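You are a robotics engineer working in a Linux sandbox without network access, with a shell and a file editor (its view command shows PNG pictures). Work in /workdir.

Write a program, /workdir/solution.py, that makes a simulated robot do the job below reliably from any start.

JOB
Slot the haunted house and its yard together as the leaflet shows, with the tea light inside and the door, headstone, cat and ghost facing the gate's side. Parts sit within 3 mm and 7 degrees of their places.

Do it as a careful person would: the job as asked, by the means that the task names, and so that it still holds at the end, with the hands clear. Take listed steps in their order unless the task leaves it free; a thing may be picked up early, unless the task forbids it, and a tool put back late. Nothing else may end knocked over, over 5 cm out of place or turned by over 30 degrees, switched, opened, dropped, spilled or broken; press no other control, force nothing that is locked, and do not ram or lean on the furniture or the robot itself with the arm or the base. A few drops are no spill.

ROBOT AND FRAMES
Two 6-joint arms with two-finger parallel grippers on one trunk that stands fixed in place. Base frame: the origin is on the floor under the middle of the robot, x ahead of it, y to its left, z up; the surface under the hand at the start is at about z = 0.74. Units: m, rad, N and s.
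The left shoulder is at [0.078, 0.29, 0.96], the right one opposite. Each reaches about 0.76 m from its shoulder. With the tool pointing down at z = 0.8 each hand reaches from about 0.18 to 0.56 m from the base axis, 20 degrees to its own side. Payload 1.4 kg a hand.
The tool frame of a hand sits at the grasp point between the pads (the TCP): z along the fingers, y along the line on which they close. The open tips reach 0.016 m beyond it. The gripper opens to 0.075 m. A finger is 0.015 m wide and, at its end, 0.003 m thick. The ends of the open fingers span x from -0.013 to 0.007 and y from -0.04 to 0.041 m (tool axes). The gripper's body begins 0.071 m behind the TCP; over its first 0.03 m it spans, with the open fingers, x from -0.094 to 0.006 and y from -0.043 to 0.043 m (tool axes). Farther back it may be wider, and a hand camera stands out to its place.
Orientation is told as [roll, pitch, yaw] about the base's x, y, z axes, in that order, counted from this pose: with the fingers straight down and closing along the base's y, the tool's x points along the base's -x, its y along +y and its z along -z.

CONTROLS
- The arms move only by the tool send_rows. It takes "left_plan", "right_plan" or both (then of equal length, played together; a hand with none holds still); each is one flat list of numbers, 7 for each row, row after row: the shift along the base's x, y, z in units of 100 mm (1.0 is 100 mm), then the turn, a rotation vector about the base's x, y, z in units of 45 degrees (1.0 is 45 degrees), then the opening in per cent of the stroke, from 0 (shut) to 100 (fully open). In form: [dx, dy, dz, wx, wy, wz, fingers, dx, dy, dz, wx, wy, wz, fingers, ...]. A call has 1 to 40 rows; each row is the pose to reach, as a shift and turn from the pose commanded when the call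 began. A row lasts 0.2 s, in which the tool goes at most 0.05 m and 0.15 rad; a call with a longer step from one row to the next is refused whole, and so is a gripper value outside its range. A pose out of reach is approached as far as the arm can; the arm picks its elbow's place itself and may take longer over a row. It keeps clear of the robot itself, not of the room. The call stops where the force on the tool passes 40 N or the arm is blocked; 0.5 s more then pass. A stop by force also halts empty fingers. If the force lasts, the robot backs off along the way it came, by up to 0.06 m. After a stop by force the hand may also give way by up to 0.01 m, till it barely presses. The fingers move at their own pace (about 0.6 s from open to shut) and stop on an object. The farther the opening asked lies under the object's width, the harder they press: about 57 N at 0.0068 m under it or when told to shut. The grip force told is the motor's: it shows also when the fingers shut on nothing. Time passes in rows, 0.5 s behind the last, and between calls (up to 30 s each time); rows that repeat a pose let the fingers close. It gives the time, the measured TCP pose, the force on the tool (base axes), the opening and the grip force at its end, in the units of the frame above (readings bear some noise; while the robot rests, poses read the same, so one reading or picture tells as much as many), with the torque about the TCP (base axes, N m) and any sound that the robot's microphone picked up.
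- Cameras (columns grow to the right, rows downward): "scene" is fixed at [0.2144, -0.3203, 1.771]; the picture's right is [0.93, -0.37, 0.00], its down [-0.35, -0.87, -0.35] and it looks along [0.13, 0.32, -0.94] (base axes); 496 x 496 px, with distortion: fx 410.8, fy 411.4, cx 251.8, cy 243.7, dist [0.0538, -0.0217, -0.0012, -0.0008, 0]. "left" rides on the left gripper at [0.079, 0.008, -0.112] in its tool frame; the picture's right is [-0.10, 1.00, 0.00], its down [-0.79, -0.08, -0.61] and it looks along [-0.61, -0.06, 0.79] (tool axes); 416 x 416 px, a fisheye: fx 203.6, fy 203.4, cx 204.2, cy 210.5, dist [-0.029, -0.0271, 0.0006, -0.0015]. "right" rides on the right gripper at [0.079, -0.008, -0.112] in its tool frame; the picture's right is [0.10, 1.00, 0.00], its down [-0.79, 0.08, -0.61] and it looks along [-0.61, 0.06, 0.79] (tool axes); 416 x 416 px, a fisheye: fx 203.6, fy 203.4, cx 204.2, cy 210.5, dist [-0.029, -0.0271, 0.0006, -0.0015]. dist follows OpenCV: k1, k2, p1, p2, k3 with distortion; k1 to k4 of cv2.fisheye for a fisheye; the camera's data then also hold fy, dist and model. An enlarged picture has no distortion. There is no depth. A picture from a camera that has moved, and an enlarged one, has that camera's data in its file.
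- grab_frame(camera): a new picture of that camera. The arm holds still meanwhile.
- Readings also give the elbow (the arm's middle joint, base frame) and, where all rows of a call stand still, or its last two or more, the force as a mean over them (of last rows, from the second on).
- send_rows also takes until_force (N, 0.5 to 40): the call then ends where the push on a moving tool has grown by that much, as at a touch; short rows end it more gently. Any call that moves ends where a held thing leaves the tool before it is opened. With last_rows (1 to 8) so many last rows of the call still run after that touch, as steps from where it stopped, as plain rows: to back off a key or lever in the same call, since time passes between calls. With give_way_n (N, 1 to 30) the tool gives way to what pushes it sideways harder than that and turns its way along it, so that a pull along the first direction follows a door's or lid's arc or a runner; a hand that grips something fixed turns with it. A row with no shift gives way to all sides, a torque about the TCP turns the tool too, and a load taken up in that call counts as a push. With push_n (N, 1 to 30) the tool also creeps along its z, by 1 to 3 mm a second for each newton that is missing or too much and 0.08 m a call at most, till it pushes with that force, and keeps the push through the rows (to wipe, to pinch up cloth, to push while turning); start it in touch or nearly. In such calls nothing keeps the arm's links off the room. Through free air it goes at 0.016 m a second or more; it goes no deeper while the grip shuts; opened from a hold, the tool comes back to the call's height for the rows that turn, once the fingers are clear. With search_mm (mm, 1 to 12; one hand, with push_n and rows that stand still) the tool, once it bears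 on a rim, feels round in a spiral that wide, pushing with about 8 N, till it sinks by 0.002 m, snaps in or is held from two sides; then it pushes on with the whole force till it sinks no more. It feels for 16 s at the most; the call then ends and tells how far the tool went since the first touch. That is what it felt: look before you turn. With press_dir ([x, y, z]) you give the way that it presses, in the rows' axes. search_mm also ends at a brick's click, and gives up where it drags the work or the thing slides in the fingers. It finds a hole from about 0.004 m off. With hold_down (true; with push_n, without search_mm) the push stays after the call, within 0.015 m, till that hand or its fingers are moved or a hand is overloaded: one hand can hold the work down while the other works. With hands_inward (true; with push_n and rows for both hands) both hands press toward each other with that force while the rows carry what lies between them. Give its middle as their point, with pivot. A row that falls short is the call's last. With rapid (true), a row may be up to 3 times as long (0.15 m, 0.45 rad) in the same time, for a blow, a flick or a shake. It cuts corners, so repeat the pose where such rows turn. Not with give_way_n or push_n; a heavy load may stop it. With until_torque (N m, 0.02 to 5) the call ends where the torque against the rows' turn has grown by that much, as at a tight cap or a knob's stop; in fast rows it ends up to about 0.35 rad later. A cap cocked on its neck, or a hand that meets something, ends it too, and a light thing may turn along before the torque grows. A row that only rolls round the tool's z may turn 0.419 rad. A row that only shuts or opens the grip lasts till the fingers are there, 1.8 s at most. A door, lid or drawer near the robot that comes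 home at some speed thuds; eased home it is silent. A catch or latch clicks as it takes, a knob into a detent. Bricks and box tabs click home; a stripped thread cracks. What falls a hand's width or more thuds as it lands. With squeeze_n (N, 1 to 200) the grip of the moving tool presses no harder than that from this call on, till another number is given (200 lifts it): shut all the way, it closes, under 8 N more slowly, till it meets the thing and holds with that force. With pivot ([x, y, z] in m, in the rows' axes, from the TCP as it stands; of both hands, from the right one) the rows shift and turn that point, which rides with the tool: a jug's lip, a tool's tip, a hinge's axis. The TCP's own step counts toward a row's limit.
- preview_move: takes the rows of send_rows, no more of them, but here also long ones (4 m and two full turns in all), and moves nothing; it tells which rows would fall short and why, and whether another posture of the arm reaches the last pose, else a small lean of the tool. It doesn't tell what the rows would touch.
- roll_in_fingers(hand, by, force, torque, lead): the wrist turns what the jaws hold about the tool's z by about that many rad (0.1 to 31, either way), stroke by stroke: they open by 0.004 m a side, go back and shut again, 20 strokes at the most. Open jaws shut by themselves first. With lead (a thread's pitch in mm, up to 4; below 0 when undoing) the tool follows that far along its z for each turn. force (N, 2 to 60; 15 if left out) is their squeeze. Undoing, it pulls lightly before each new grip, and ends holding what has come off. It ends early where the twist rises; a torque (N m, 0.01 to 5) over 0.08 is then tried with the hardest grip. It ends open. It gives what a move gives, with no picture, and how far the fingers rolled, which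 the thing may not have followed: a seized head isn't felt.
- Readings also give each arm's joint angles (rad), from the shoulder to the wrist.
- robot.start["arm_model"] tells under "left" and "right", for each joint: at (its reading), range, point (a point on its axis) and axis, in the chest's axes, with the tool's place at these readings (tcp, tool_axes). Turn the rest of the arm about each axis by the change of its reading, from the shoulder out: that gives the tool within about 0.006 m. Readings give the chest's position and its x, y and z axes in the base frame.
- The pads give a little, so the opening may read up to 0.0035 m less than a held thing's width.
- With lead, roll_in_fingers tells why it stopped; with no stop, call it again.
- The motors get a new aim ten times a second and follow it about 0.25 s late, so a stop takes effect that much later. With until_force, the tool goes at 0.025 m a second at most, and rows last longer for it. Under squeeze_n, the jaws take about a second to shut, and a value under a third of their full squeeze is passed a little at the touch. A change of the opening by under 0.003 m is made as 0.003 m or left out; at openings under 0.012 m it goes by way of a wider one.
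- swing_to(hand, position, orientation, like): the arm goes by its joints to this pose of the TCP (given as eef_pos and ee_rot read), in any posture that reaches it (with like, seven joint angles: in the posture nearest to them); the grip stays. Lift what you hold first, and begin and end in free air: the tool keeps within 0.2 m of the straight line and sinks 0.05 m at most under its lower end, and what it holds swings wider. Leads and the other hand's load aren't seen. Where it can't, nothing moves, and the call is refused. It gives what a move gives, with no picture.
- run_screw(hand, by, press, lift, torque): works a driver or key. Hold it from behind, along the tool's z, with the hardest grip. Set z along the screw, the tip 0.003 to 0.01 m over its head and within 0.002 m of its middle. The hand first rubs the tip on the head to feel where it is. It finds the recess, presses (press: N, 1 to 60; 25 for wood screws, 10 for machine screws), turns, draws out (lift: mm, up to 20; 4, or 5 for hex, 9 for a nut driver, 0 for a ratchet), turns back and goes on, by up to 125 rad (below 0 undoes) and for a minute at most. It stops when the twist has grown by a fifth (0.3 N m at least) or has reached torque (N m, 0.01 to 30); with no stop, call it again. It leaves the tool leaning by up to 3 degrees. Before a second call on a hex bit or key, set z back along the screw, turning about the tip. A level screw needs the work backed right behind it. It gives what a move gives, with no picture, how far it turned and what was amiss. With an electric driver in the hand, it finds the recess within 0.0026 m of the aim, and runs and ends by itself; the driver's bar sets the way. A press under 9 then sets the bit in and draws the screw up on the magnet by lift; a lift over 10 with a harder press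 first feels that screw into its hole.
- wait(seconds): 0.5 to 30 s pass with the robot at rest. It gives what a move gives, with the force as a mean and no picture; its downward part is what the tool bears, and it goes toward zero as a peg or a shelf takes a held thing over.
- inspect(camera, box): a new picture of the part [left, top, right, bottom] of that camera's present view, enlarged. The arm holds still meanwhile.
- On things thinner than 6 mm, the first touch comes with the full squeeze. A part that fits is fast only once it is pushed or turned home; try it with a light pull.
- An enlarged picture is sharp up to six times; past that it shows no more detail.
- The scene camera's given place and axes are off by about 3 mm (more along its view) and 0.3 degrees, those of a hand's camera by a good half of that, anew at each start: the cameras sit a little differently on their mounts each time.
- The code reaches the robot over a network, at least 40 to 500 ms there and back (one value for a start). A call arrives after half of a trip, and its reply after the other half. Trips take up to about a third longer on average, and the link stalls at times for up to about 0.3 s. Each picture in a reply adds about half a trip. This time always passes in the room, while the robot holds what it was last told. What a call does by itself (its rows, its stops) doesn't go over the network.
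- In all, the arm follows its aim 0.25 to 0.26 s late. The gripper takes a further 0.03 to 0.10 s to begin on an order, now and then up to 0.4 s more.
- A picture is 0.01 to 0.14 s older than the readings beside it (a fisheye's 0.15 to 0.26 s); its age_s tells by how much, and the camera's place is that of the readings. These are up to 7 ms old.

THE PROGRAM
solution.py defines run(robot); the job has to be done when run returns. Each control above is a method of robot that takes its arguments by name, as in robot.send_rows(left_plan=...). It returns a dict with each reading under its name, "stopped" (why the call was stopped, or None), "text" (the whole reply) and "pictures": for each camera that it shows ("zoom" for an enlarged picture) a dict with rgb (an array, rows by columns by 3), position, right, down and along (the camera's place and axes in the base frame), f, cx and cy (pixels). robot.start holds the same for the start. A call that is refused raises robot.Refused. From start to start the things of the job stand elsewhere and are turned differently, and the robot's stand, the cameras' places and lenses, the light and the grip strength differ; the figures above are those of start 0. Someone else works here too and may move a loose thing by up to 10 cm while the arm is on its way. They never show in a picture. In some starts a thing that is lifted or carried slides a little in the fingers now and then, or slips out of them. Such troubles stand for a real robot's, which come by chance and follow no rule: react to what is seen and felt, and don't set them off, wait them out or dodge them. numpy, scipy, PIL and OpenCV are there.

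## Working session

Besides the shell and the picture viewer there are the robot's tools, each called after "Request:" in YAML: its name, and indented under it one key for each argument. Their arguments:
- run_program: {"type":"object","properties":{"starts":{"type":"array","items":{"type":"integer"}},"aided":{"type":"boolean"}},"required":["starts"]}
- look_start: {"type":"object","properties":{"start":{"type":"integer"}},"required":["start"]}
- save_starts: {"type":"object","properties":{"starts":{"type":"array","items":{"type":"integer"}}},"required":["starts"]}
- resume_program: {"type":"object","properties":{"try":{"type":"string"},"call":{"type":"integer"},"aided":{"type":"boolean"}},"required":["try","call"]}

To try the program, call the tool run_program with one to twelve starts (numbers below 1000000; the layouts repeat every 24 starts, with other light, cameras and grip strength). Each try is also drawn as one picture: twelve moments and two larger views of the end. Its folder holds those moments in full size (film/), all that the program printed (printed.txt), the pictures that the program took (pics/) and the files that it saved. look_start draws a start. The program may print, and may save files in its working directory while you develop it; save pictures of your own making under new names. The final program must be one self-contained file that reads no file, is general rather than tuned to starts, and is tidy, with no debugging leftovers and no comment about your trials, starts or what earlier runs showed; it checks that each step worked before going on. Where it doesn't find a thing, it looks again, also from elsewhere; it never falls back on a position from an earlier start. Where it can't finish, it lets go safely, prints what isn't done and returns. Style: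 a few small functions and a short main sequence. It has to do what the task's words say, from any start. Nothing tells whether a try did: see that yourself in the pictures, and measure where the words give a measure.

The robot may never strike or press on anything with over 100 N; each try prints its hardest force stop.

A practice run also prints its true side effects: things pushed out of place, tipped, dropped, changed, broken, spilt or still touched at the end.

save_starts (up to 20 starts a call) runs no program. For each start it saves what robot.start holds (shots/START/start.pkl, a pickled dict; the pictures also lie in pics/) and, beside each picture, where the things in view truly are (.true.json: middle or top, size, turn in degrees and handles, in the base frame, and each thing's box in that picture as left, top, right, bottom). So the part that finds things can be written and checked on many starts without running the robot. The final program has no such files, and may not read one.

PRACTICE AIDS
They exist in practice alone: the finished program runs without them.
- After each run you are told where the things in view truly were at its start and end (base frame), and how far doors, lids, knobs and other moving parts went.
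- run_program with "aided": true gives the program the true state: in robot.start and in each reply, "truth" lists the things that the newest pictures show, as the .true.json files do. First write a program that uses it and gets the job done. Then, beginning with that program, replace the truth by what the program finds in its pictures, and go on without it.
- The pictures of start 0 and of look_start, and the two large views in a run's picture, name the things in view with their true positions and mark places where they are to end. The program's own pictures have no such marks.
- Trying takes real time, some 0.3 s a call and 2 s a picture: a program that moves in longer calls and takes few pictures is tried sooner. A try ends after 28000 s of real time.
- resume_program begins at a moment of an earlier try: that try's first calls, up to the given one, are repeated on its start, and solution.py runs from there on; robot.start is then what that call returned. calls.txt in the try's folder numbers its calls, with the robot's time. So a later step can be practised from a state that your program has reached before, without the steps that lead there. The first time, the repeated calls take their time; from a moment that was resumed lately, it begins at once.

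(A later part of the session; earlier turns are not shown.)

View /workdir/dev/a.png

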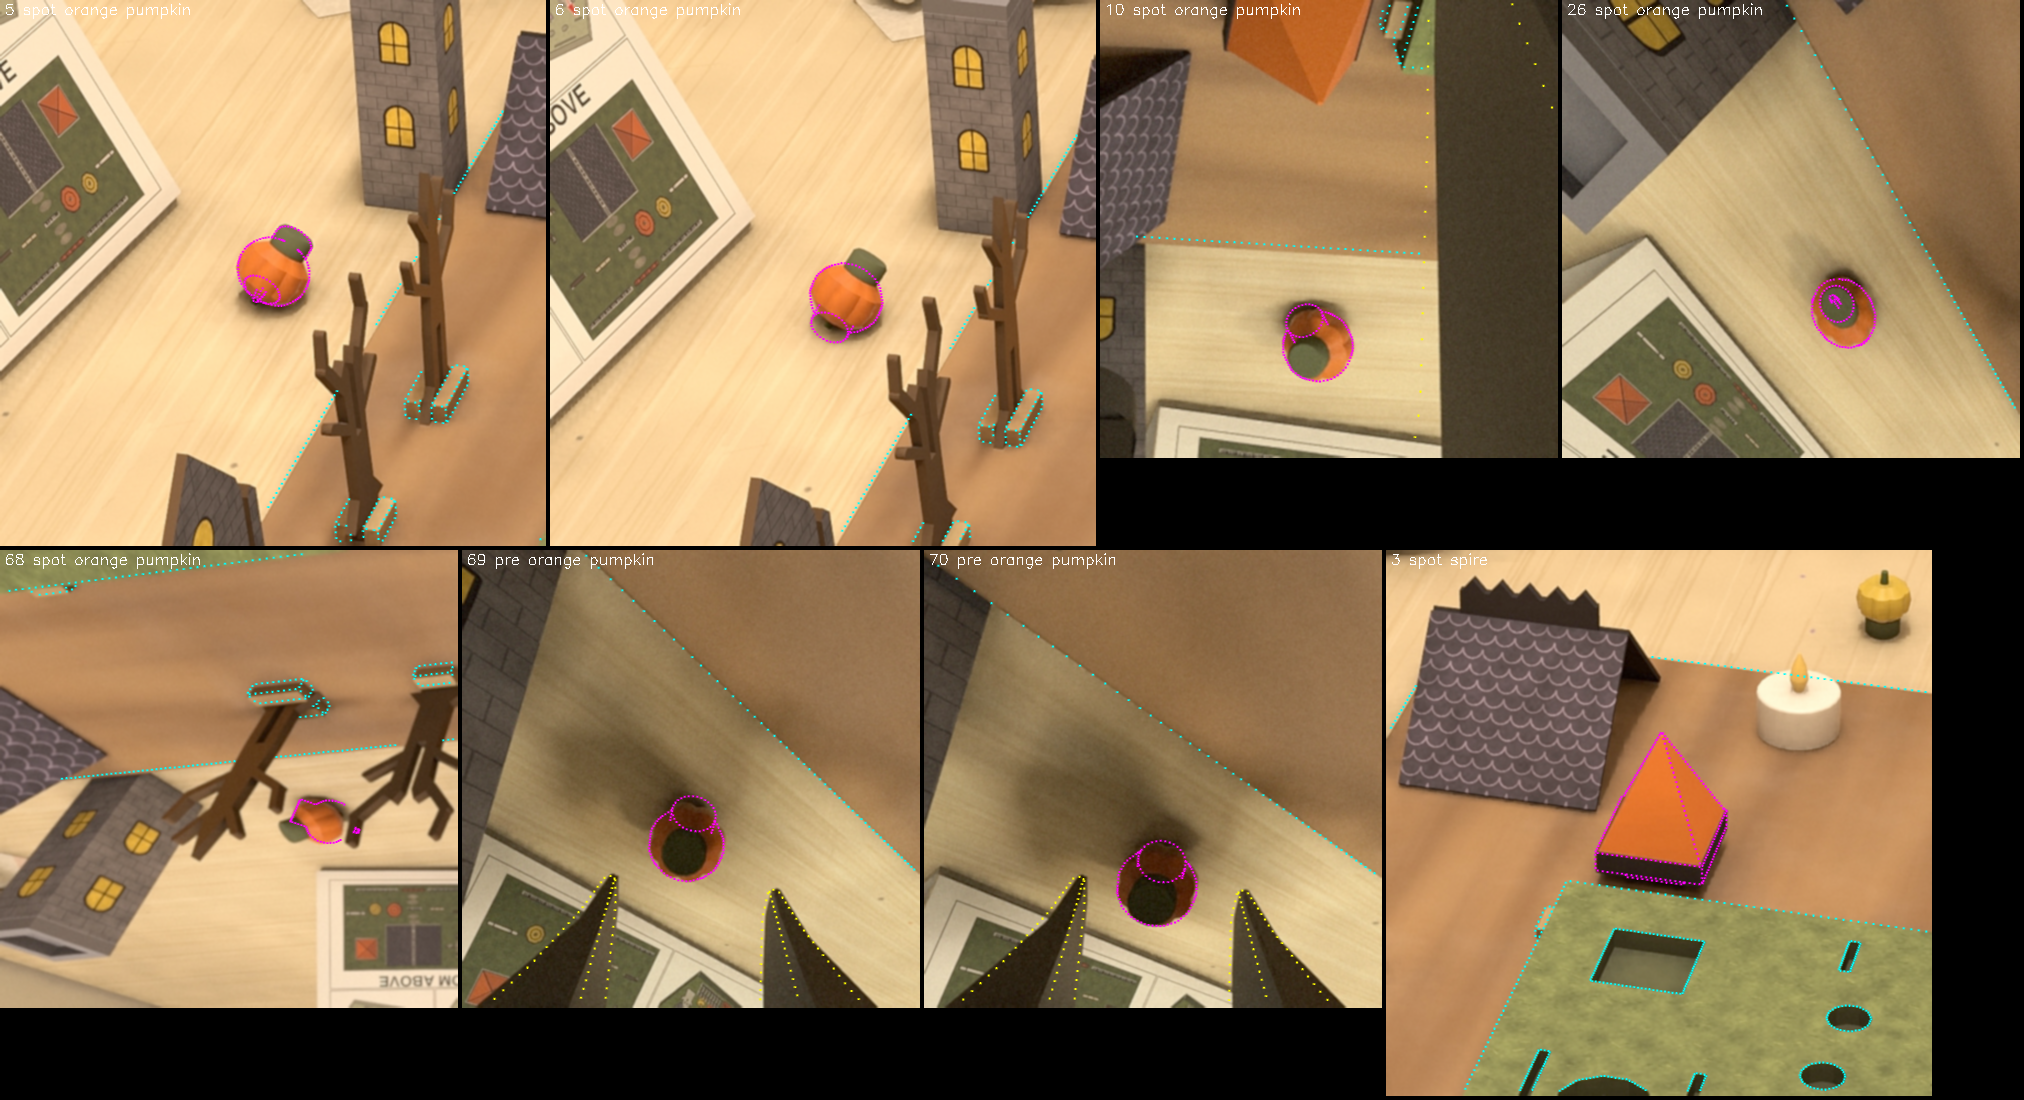

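```bash
cd /workdir/dev; wc -l src/*.py rec.py; cat x.sh; cat rec.py; cat src/a_geom.py src/b_kit.py
```

```text
  207 src/a_geom.py
  169 src/b_kit.py
  163 src/c_vision.py
  218 src/d_arm.py
  193 src/e_world.py
  171 src/f_find.py
  160 src/g_plan.py
  229 src/h_build.py
   94 src/i_main.py
   49 rec.py
 1653 total
#!/bin/bash
# x.sh experiment.py : builds solution.py = library + recorder + experiment
cd /workdir/dev; cat rec.py $1 > /tmp/x.py; python3 build.py /tmp/x.py; python3 -c "import ast;ast.parse(open('/workdir/solution.py').read());import lib"

import pickle,sys,time,builtins
np.set_printoptions(precision=3,suppress=True,linewidth=170)
LOG=[];TR=open('trace.txt','w');CALLS=[0]
def mmdeg(s): return ' '.join(f'{x:5.1f}' for x in np.r_[s[:3]/MM,s[3:]/DEG])
def keepv(tag,v,**k):
    LOG.append(dict(tag=tag,jpg=cv2.imencode('.jpg',np.uint8(v.raw['rgb']),[1,97,cv2.IMWRITE_JPEG_SAMPLING_FACTOR,cv2.IMWRITE_JPEG_SAMPLING_FACTOR_444])[1],f=v.focal,cx=v.centre[0],cy=v.centre[1],camera=v.camera.copy(),**k))
    with open('log.pkl','ab') as f: pickle.dump(LOG[-1],f)
    LOG[-1]=None
_vi=View.__init__
def _init(self,picture,*a): _vi(self,picture,*a); self.raw=picture
View.__init__=_init
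_wi=Work.__init__
def _winit(self,robot):
    global W
    W=self
    class Counted:
        start=robot.start;Refused=robot.Refused
        def __getattr__(s,n):
            def call(**k):
                CALLS[0]+=1;return getattr(robot,n)(**k)
            return call
    _wi(self,Counted())
Work.__init__=_winit
import signal,os,traceback
def _late(*a):
    traceback.print_stack(limit=6);print('WATCHDOG');os._exit(3)
def watchdog(s): signal.signal(signal.SIGALRM,_late);signal.alarm(s)
watchdog(2400)
T0=time.time()
def print(*a,**k):
    builtins.print(*a,**k,flush=True);builtins.print('!!',*a,file=TR,flush=True)
def trace(tag,v,**k):
    o=f'{time.time()-T0:4.0f} c{CALLS[0]} {tag:5}'
    if 'd' in k: o+=' '+mmdeg(k['d'])
    if v is not None: o+=f' #{len(LOG)}'+(f' cam {v.found:.2f} {np.linalg.norm(v.step[:3])/MM:.1f}' if hasattr(v,'found') else '')
    for n,x in k.items():
        if n not in('d','T') and not(n=='part' and tag in('pre','hold','after')): o+=f' {n}='+(f'{x:.2g}' if isinstance(x,float) else ','.join(f'{y:g}' for y in np.round(x,1 if abs(x).max()<2 else 0)) if isinstance(x,np.ndarray) else str(x))
    builtins.print(o,file=TR,flush=True)
    if v is not None:
        a=min(W.arms,key=lambda a:np.linalg.norm((a.tool@a.mount-v.camera)[:3,3]))
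        keepv(tag,v,**{**k,**dict(tool=a.tool.copy(),width=a.width,stand=a.stand,poses={p.name:p.pose for p in W.parts if p is not a.part})})
    if tag=='MOVE':
        pickle.dump(dict(call=CALLS[0],camera=W.camera,parts=[{n:getattr(p,n) for n in('pose','slot','examined','done')} for p in W.parts],arms=[{n:x for n,x in a.__dict__.items() if n not in('robot','part','grasp')} for a in W.arms]),open(f'state{CALLS[0]}.pkl','wb'))
_run=run
def run(robot):
    try: _run(robot)
    except Exception: print(traceback.format_exc()[-900:])
    print(f'real {time.time()-T0:.0f}s cpu {time.process_time():.0f}s')
"""Builds the haunted house of the leaflet.

Every part has a small solid model. The cameras are located against the board's and the plate's edges, the parts
against their own, so the soft arms are steered by what is seen and not by what their motors read.
Poses are 4 x 4 matrices in metres; the models' measures are millimetres.
"""
import collections
import itertools

import cv2
import numpy as np
from scipy.linalg import block_diag
from scipy.spatial import ConvexHull
from scipy.spatial.transform import Rotation

MM = 0.001
DEG = np.pi / 180
X, Y, Z = np.eye(3)
inv = np.linalg.inv


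class Trouble(Exception):
    """A step did not work."""


# ---------------------------------------------------------------- poses

def rot(vector):
    return cv2.Rodrigues(np.asarray(vector, float))[0]


def rotvec(R):
    axis = np.array([R[2, 1] - R[1, 2], R[0, 2] - R[2, 0], R[1, 0] - R[0, 1]]) / 2
    sin, cos = np.linalg.norm(axis), (np.trace(R) - 1) / 2
    if sin < 1e-4:
        return axis if cos > 0 else cv2.Rodrigues(R)[0].ravel()
    return axis / sin * np.arctan2(sin, cos)


def pose(place=(0, 0, 0), turn=(0, 0, 0)):
    """A pose from a place and a rotation vector or matrix."""
    T = np.eye(4)
    T[:3, :3] = turn if np.ndim(turn) == 2 else rot(turn)
    T[:3, 3] = place
    return T


def apply(T, points):
    return points @ T[:3, :3].T + T[:3, 3]


def gap(A, B):
    """The shift and turn that lead from pose B to pose A, in the outer frame's axes."""
    return np.r_[A[:3, 3] - B[:3, 3], rotvec(A[:3, :3] @ B[:3, :3].T)]


def moved(T, step):
    return pose(T[:3, 3] + step[:3], rot(step[3:]) @ T[:3, :3])


def raised(T, height):
    return pose(Z * height) @ T


def about(point, turn):
    """The motion that turns about a point."""
    return pose(point, turn) @ pose(-point)


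def straight(A, B, count):
    """Evenly spaced poses behind A up to B."""
    return [moved(A, gap(B, A) * (k + 1) / count) for k in range(count)]


def unit(v):
    return v / (np.linalg.norm(v, axis=-1, keepdims=True) + 1e-12)


def spread(shift, turn, axes=np.eye(4), at=None):
    """A pose's covariance from its spread in mm and degrees (one value or three each) along and about a pose's axes.

    It holds for that pose's origin, or else for the point at.
    """
    R = block_diag(axes[:3, :3], axes[:3, :3])
    if at is not None:
        R[:3, 3:] = np.cross(axes[:3, :3].T, at - axes[:3, 3]).T
    return R @ np.diag(np.r_[np.ones(3) * shift * MM, np.ones(3) * turn * DEG] ** 2) @ R.T


# ---------------------------------------------------------------- solids

class Solid:
    """A union of convex pieces, with points sampled along its edges."""

    def __init__(self, pieces, step=2.0):
        self.pieces = [np.array(piece, float) for piece in pieces]
        hulls = [ConvexHull(piece * MM) for piece in self.pieces]
        self.corners = np.vstack([hull.points for hull in hulls])
        self.middle = (self.corners.min(0) + self.corners.max(0)) / 2
        self.reach = self.corners.max(0) - self.middle
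        self.radius = np.linalg.norm(self.corners - self.middle, axis=1).max()
        planes = [np.unique(hull.equations.round(7) + 0.0, axis=0) for hull in hulls]
        self.planes = np.vstack(planes)
        self.starts = np.cumsum([0] + [len(p) for p in planes[:-1]])
        samples = []
        for k, hull in enumerate(hulls):
            own = np.array(list(edge_samples(hull, step * MM)))
            depths = self.piece_distances(own[:, 0])
            depths[:, k] = 1
            samples.append(own[depths.min(1) > 0.02 * MM])
        self.points, self.tangents, self.face_a, self.face_b = np.vstack(samples).transpose(1, 0, 2)
        self.dark_side = np.zeros_like(self.points)

    def piece_distances(self, points):
        return np.maximum.reduceat(points @ self.planes[:, :3].T + self.planes[:, 3], self.starts, axis=1)

    def distance(self, points):
        """How far points lie outside at least; below zero inside."""
        return self.piece_distances(points).min(1)

    def nearest(self, points, enough):
        """The least distance of the points, counted up to enough."""
        near = points[(abs(points - self.middle) < self.reach + enough).all(1)]
        return min(enough, self.distance(near).min()) if len(near) else enough

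    def hides(self, eye, points, margin):
        """Which points the solid, grown by margin, hides from the eye."""
        rays = points - eye
        nearest = np.clip(rays @ (self.middle - eye) / (rays ** 2).sum(1), 0, 1)
        near = np.linalg.norm(eye + rays * nearest[:, None] - self.middle, axis=1) < self.radius + 2 * abs(margin)
        slope = rays[near] @ self.planes[:, :3].T
        cut = -(self.planes[:, :3] @ eye + self.planes[:, 3] - margin) / np.where(abs(slope) < 1e-12, 1e-12, slope)
        enter = np.maximum.reduceat(np.where(slope <= -1e-12, cut, 0), self.starts, axis=1)
        leave = np.minimum.reduceat(np.where(slope > -1e-12, cut, 1), self.starts, axis=1)
        near[near] = (np.maximum(enter, 0) < np.minimum(leave, 1)).any(1)
        return near

    def showing(self, eye):
        """Which edge points face the eye as an outline or as a sharp crease."""
        toward = unit(eye - self.points)
        a, b = (self.face_a * toward).sum(1), (self.face_b * toward).sum(1)
        sharp = (self.face_a * self.face_b).sum(1) < 0.8
        return (a * b < 0) | (sharp & (np.minimum(a, b) > 0.06))

    def resting(self, turn):
        """Its pose when it is so turned and lies on level ground with its middle over the origin."""
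        R = rot(turn)
        return pose(-(R @ self.middle) * [1, 1, 0] - Z * (self.corners @ R[2]).min(), R)


def edge_samples(hull, step):
    for face, neighbours in enumerate(hull.neighbors):
        for corner, other in enumerate(neighbours):
            a, b = hull.equations[[face, other], :3]
            if other > face and a @ b < 0.9999:
                p, q = hull.points[np.delete(hull.simplices[face], corner)]
                count = max(1, round(np.linalg.norm(q - p) / step))
                for share in (np.arange(count) + 0.5) / count:
                    yield p + (q - p) * share, unit(q - p), a, b


def box(xs, ys, zs):
    return list(itertools.product(xs, ys, zs))


def block(x, y, depth, width, zs):
    return box((x - depth / 2, x + depth / 2), (y - width / 2, y + width / 2), zs)


def lathe(rings, sides=12, x=0, y=0):
    """A round piece from its (radius, height) rings."""
    angles = (np.arange(sides) + 0.5) * 2 * np.pi / sides
    return [(x + r * np.cos(a), y + r * np.sin(a), z) for r, z in rings for a in angles]


def sheet(*outlines, step=1.5):
    """A flat part, 4 mm thick along x, from convex outlines in (y, z)."""
    return Solid([[(x, y, z) for x in (-2, 2) for y, z in outline] for outline in outlines], step)


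def rect(y0, y1, z0, z1):
    return [(y0, z0), (y1, z0), (y1, z1), (y0, z1)]


def mirrored(outline):
    return [(-y, z) for y, z in outline]


def both(*outlines):
    return [*outlines, *map(mirrored, outlines)]


def even(*half):
    return [*half, *mirrored(half)]


def oval(y, z, a, b):
    return [(y + a * np.cos(t), z + b * np.sin(t)) for t in np.arange(20) * np.pi / 10]


def bough(p, q, width):
    side = unit(np.array([q[1] - p[1], p[0] - q[0]], float)) * width / 2
    return [p + side, p - side, q + side, q - side]


def picket(y, width, z0, z1, tip):
    return [*rect(y - width / 2, y + width / 2, z0, z1 - tip), (y, z1)]


# ---------------------------------------------------------------- the kit
# The job's frame has its origin on the board under the plate's middle; x leads away from the gate.

TOP, TAB, PLAY = 13, 9, 0.4  # the plate's height, a tab's height, and how much wider a hole is than what it takes


def tab(length):
    return rect(-length / 2, length / 2, 0, TAB)


GABLE = sheet(tab(56), rect(-48, 48, 9, 38), even((35.75, 38), (35.75, 69), (33.3, 75.7), (0, 109)),
              *both([(40.25, 38), (48, 38), (48, 61), (42.4, 66.6), (40.25, 63)]))
WINDOWS = sheet(rect(-40, 40, 29, 58), rect(-27.75, 27.75, 0, 29), *both(rect(32.25, 40, 0, 29)))
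TRUNK = sheet(tab(20), even((16, 9), (8.5, 20)), rect(-8.5, 8.5, 20, 45),
              *both([(2.25, 45), (8.5, 45), (8.5, 77), (4.3, 81), (2.25, 74.5)], bough((7, 52), (23.5, 62.5), 4),
                    bough((8, 71), (21, 87), 5), bough((21, 86), (19, 100.5), 4)))
CROWN = sheet(even((8, 36), (5.2, 82), (0, 104)),
              *both(rect(2.25, 8, 0, 36), [(8, 0), (17, 0), (8, 13)], bough((6, 56), (22, 67), 4.5),
                    bough((21.5, 66), (25.5, 80), 4), bough((4.5, 78.5), (14.5, 92.5), 4)))
HEADSTONE = sheet(tab(20), rect(-14, 14, 9, 31) + oval(0, 31, 14, 14))
CROSS = sheet(tab(20), rect(-13, 13, 9, 16), rect(-5, 5, 16, 51), rect(-14, 14, 33, 42))
CAT = sheet(tab(16), rect(-11, 11, 9, 14), oval(0, 22, 10, 13), oval(0, 39, 8, 7),
            *both([(7.7, 41), (7, 49.5), (2, 45)]), bough((-9, 11), (-16, 22), 4), bough((-16, 21), (-12.5, 33), 4))
GHOST = sheet(tab(20), even((14, 9), (11, 38)), oval(0, 38, 11, 11), *both(oval(14, 33, 5, 4)))
GATE = sheet(tab(40), rect(-24, 24, 9, 15), rect(-24, 24, 33, 37),
             *[picket(10.6 * k, 5.6, 9, 54 - 4.5 * abs(k), 4.5) for k in range(-2, 3)])
FENCE = sheet(tab(60), rect(-42, 42, 9, 15), rect(-42, 42, 26, 30),
              *[picket(11 * k - 38.5, 5, 9, 40, 5) for k in range(8)])
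LIGHT = Solid([lathe([(18.1, 0), (18.1, 18)], 24), lathe([(2, 18), (4.2, 26), (0.5, 37.5)])])
PANES = [np.array([(x, y, z) for x in (17, 18.1) for y, z in rect(-5.5, 5.5, sill, sill + 12) + oval(0, sill + 12.5, 5.5, 5.5)])
         @ rot(Z * k * np.pi / 2) for sill in (33.3, 73.2) for k in range(4)]
TOWER = Solid([block(0, 0, 36, 36, (0, 103)), *[block(x, 0, 5.7, 36, (103, 112)) for x in (-15.15, 15.15)],
               *[block(0, y, 24.6, 5.7, (103, 112)) for y in (-15.15, 15.15)], *PANES])
SPIRE = Solid([block(0, 0, 24.2, 24.2, (0, 8)), block(0, 0, 44, 44, (8, 16.5)),
               block(0, 0, 42.5, 42.5, (16.5,)) + [(0, 0, 63.3)]])
ROOF = Solid([[(x, y, z) for x in (-length / 2, length / 2) for y, z in outline] for length, outline in (
    *[(86, slope) for slope in both([(53.9, 0), (56, 2.1), (2.1, 56), (0, 53.9)])],
    (54, even((17.9, 36), (0, 53.9))), (60, rect(-2.5, 2.5, 54, 68.5)))]
    + [[(x, y, z) for y in (-2.5, 2.5) for x, z in ((at - 6, 68.5), (at, 73), (at + 6, 68.5))] for at in range(-24, 25, 12)])


def pumpkin(radius, height):
    body = [(radius * np.cos(t) ** 0.8, 8 + height / 2 * (1 + np.sin(t) / np.sin(1.1))) for t in np.linspace(-1.1, 1.1, 6)]
    return Solid([lathe([(8, 0), (8, 8)], 16), lathe(body, 16), lathe([(2.2, 8 + height), (1.4, 14 + height)], 6)], 1.5)


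Grasp = collections.namedtuple("Grasp", "tool width opening cost flat")


def grasps(point, closing, width, cost=0.0, flat=True, at=(0, 0), room=22, signs=(1, -1), step=10):
    """Grasps of a point from all round one closing direction; at is the point's place (x, z) on the pads."""
    found = []
    for sign, angle in itertools.product(signs, np.arange(-140, 141, step) * DEG):
        y, z = sign * closing, rot(closing * angle) @ -Z
        tool = pose(np.array(point) * MM, np.c_[np.cross(y, z), y, z]) @ pose([-at[0] * MM, 0, -at[1] * MM])
        found.append(Grasp(tool, width * MM, min(width + room, 75) * MM, cost + 1.5 * angle ** 2, flat))
    return found


def pinches(*heights):
    """Grasps of a flat part by its faces, the best height first."""
    return [g for k, z in enumerate(heights) for g in grasps((0, 0, z), X, 4, 0.4 * k) if g.tool[2, 2] < -0.3]


def by_edges(height, width, at=(1, 9)):
    return grasps((0, 0, height), Y, width, 3, False, at, 16)


def across(height, width, cost=0.0, at=(0, 0), closing=Y, flat=True):
    """Grasps of a part that looks the same when turned half round."""
    return grasps((0, 0, height), closing, width, cost, flat, at, signs=(1,))


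class Part:
    """A part of the kit. It has a foot, (depth, width) or (diameter,), at the height sole, or else notches at some y.

    It sinks by depth into its place, having come down from rise. Its tone is given as by tones(), less the plate's.
    """

    def __init__(self, name, solid, place, holds, tone, foot=None, sole=0, notches=(), rack=None, turn=0, alike=1,
                 depth=TAB, rise=0, tilts=(0,)):
        self.name, self.solid, self.tone, self.foot, self.sole, self.notches = name, solid, tone, foot, sole, notches
        self.grasps = sorted(holds, key=lambda grasp: grasp.cost)
        self.rack, self.alike, self.depth, self.rise = rack, alike, depth, max(rise, depth)
        self.tilts = (90, -90) if rack else tilts  # about y, in which it may lie about loose
        self.place = pose(np.array(place) * MM, Z * turn * DEG)
        self.slot = rack and pose([rack[0] * MM, rack[1] * MM, 0])  # the rack or slot that it stands in, if any
        self.pose = self.slot  # where it is now; None if that is not known
        self.examined, self.done, self.failed = bool(rack), False, []
        self.ready = np.eye(4)  # a pose from which it can be brought to its place at its turn

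    def middle(self, T):
        return apply(T, self.solid.middle)

    def outline(self, T):
        return apply(T, self.solid.corners)

    def at_home(self, T):
        return np.linalg.norm((self.middle(T) - self.middle(self.place))[:2]) < 8 * MM and T[2, 2] > 0.97

    def turns(self, T):
        """The poses in which it looks the same as in this one."""
        return [T @ pose(turn=Z * 2 * np.pi * k / self.alike) for k in range(self.alike)]


def make_kit():
    """The parts in the leaflet's order."""
    low = TOP - TAB
    purple, grey, brown, black = (0.35, 0.85, -0.5), (0.15, 0.44, -0.1), (0.42, 0.05, -0.55), (0.15, 0.45, -1.1)
    white, orange, yellow = (0.11, 0.41, 0.7), (0.77, -0.3, -0.05), (0.26, -0.45, 0.2)
    gable, fence = pinches(85, 98) + by_edges(73, 71, (2, 11)), pinches(34, 40)
    tower = [g for z, cost in ((90, 0), (103, 0.4), (65, 0.6), (40, 1)) for g in across(z, 36, cost, (0, 6))]
    tower += [g for x in (-10, -4, 4, 10) for g in grasps((x, 0, 10), Y, 36, 1 + abs(x) / 10, at=(0, 8), signs=(1,), step=5)
              if g.tool[2, 2] > 0.3 and g.tool[0, 2] * x < 0]
    wall = [g for y, z, cost in ((0, 52, 0), (0, 60, 0.4), (0, 66, 0.8), (9, 65, 1.2), (-9, 65, 1.2))
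            for g in grasps((0, y, z), X, 4, cost, signs=(1,), step=5) if g.tool[2, 2] < -0.6]
    wall = dict(holds=wall, tone=purple, notches=(-30, 30), turn=90, alike=2, depth=29, rise=62)
    return [
        Part("tea light", LIGHT, (38, 10, low), across(14, 36, at=(1, 12)), white, (36,), alike=12, tilts=(0, 90)),
        Part("stone gable", GABLE, (68, 10, low), gable, grey, (4, 56), rack=(175, 130, 56)),
        Part("door wall", GABLE, (8, 10, low), gable, purple, (4, 56), rack=(175, 268, 56)),
        Part("right window wall", WINDOWS, (38, -28, TOP), rack=(52, 268, 76), **wall),
        Part("left window wall", WINDOWS, (38, 48, TOP), rack=(110, 268, 76), **wall),
        Part("roof", ROOF, (38, 10, low + 109 - 54), across(64, 5, at=(0, 11)) + across(63, 60, 1.5, (0, 11), X, False),
             (0.19, 0.6, -0.4), (54, 0), sole=36, alike=2, depth=18),
        Part("tower", TOWER, (45, -84, low), tower, grey, (36, 36), alike=4, tilts=(0, 90)),
        Part("spire", SPIRE, (45, -84, low + 112 - 8), across(13, 44, at=(0, 11)), orange, (24.2, 24.2), alike=4, depth=8,
             tilts=(0, 40, 115)),
        Part("trunk", TRUNK, (42, 100, low), pinches(52, 66) + by_edges(87, 47), brown, (4, 20), rack=(160, 20, 20), alike=2),
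        Part("tree top", CROWN, (42, 100, TOP), pinches(88, 94, 99) + by_edges(79, 55) + by_edges(92, 33), brown,
             notches=(0,), rack=(160, -65, 28), turn=90, alike=2, depth=36, rise=72),
        Part("ghost", GHOST, (-30, -106, low), pinches(38, 46) + by_edges(33, 38), white, (4, 20), rack=(90, 178, 20)),
        Part("cat", CAT, (-38, 16, low), pinches(38, 46) + by_edges(40, 16), black, (4, 16), rack=(30, 178, 16)),
        Part("cross", CROSS, (-38, 58, low), pinches(40, 48) + by_edges(38, 28), white, (4, 20), rack=(-30, 178, 20)),
        Part("headstone", HEADSTONE, (-32, 102, low), pinches(36, 44) + by_edges(28, 28), grey, (4, 20), rack=(-90, 178, 20)),
        Part("orange pumpkin", pumpkin(15, 21), (-36, -28, TOP - 8), across(19, 29, at=(0, 9), flat=False), orange, (16,),
             alike=12, depth=8, tilts=(0, 70, 95)),
        Part("yellow pumpkin", pumpkin(12.6, 17.5), (-38, -66, TOP - 8), across(17, 24, at=(0, 10), flat=False), yellow, (16,),
             alike=12, depth=8, tilts=(0, 70, 95)),
        Part("gate", GATE, (-78, 10, low), pinches(40, 48) + by_edges(32, 48), orange, (4, 40), rack=(-105, 268, 40)),
        Part("right fence", FENCE, (-78, -62, low), fence, black, (4, 60), rack=(-58, 268, 60)),
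        Part("left fence", FENCE, (-78, 82, low), fence, black, (4, 60), rack=(-10, 268, 60)),
    ]


def make_jig(kit):
    """The board with its rails and the plate, whose holes count as edges that are dark within."""
    rails = [block(part.rack[0] + side * 5.4, part.rack[1], 5.8, part.rack[2], (0, 7.8))
             for part in kit if part.rack for side in (-1, 1)]
    stops = [block(a * x, b * y, *size, (0, 5)) for a in (-1, 1) for b in (-1, 1)
             for x, y, size in ((93.5, 114, (6, 16)), (74, 133.5, (16, 6)))]
    jig = Solid([box((-130, 200), (-329.7, 329.7), (-8, -0.05)), block(0, 0, 180, 260, (0, TOP)), *rails, *stops], 3)
    rims = []
    for part in kit:
        x, y = part.place[:2, 3] / MM
        if part.foot and part.place[2, 3] < TOP * MM:
            round_hole = lathe([((part.foot[0] + PLAY) / 2 / np.cos(np.pi / 12), z) for z in (0, TOP)], 12, x, y)
            hole = Solid([round_hole if len(part.foot) == 1 else block(x, y, *np.add(part.foot, PLAY), (0, TOP))], 1.5)
            rim = hole.points[:, 2] > (TOP - 0.1) * MM
            up = np.tile(Z, (rim.sum(), 1))
            rims.append((hole.points[rim], hole.tangents[rim], up, -up, up - (hole.face_a + hole.face_b)[rim]))
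    for name, *more in zip(("points", "tangents", "face_a", "face_b", "dark_side"), *rims):
        setattr(jig, name, np.vstack([getattr(jig, name), *more]))
    return jig


JIG = make_jig(make_kit())
```

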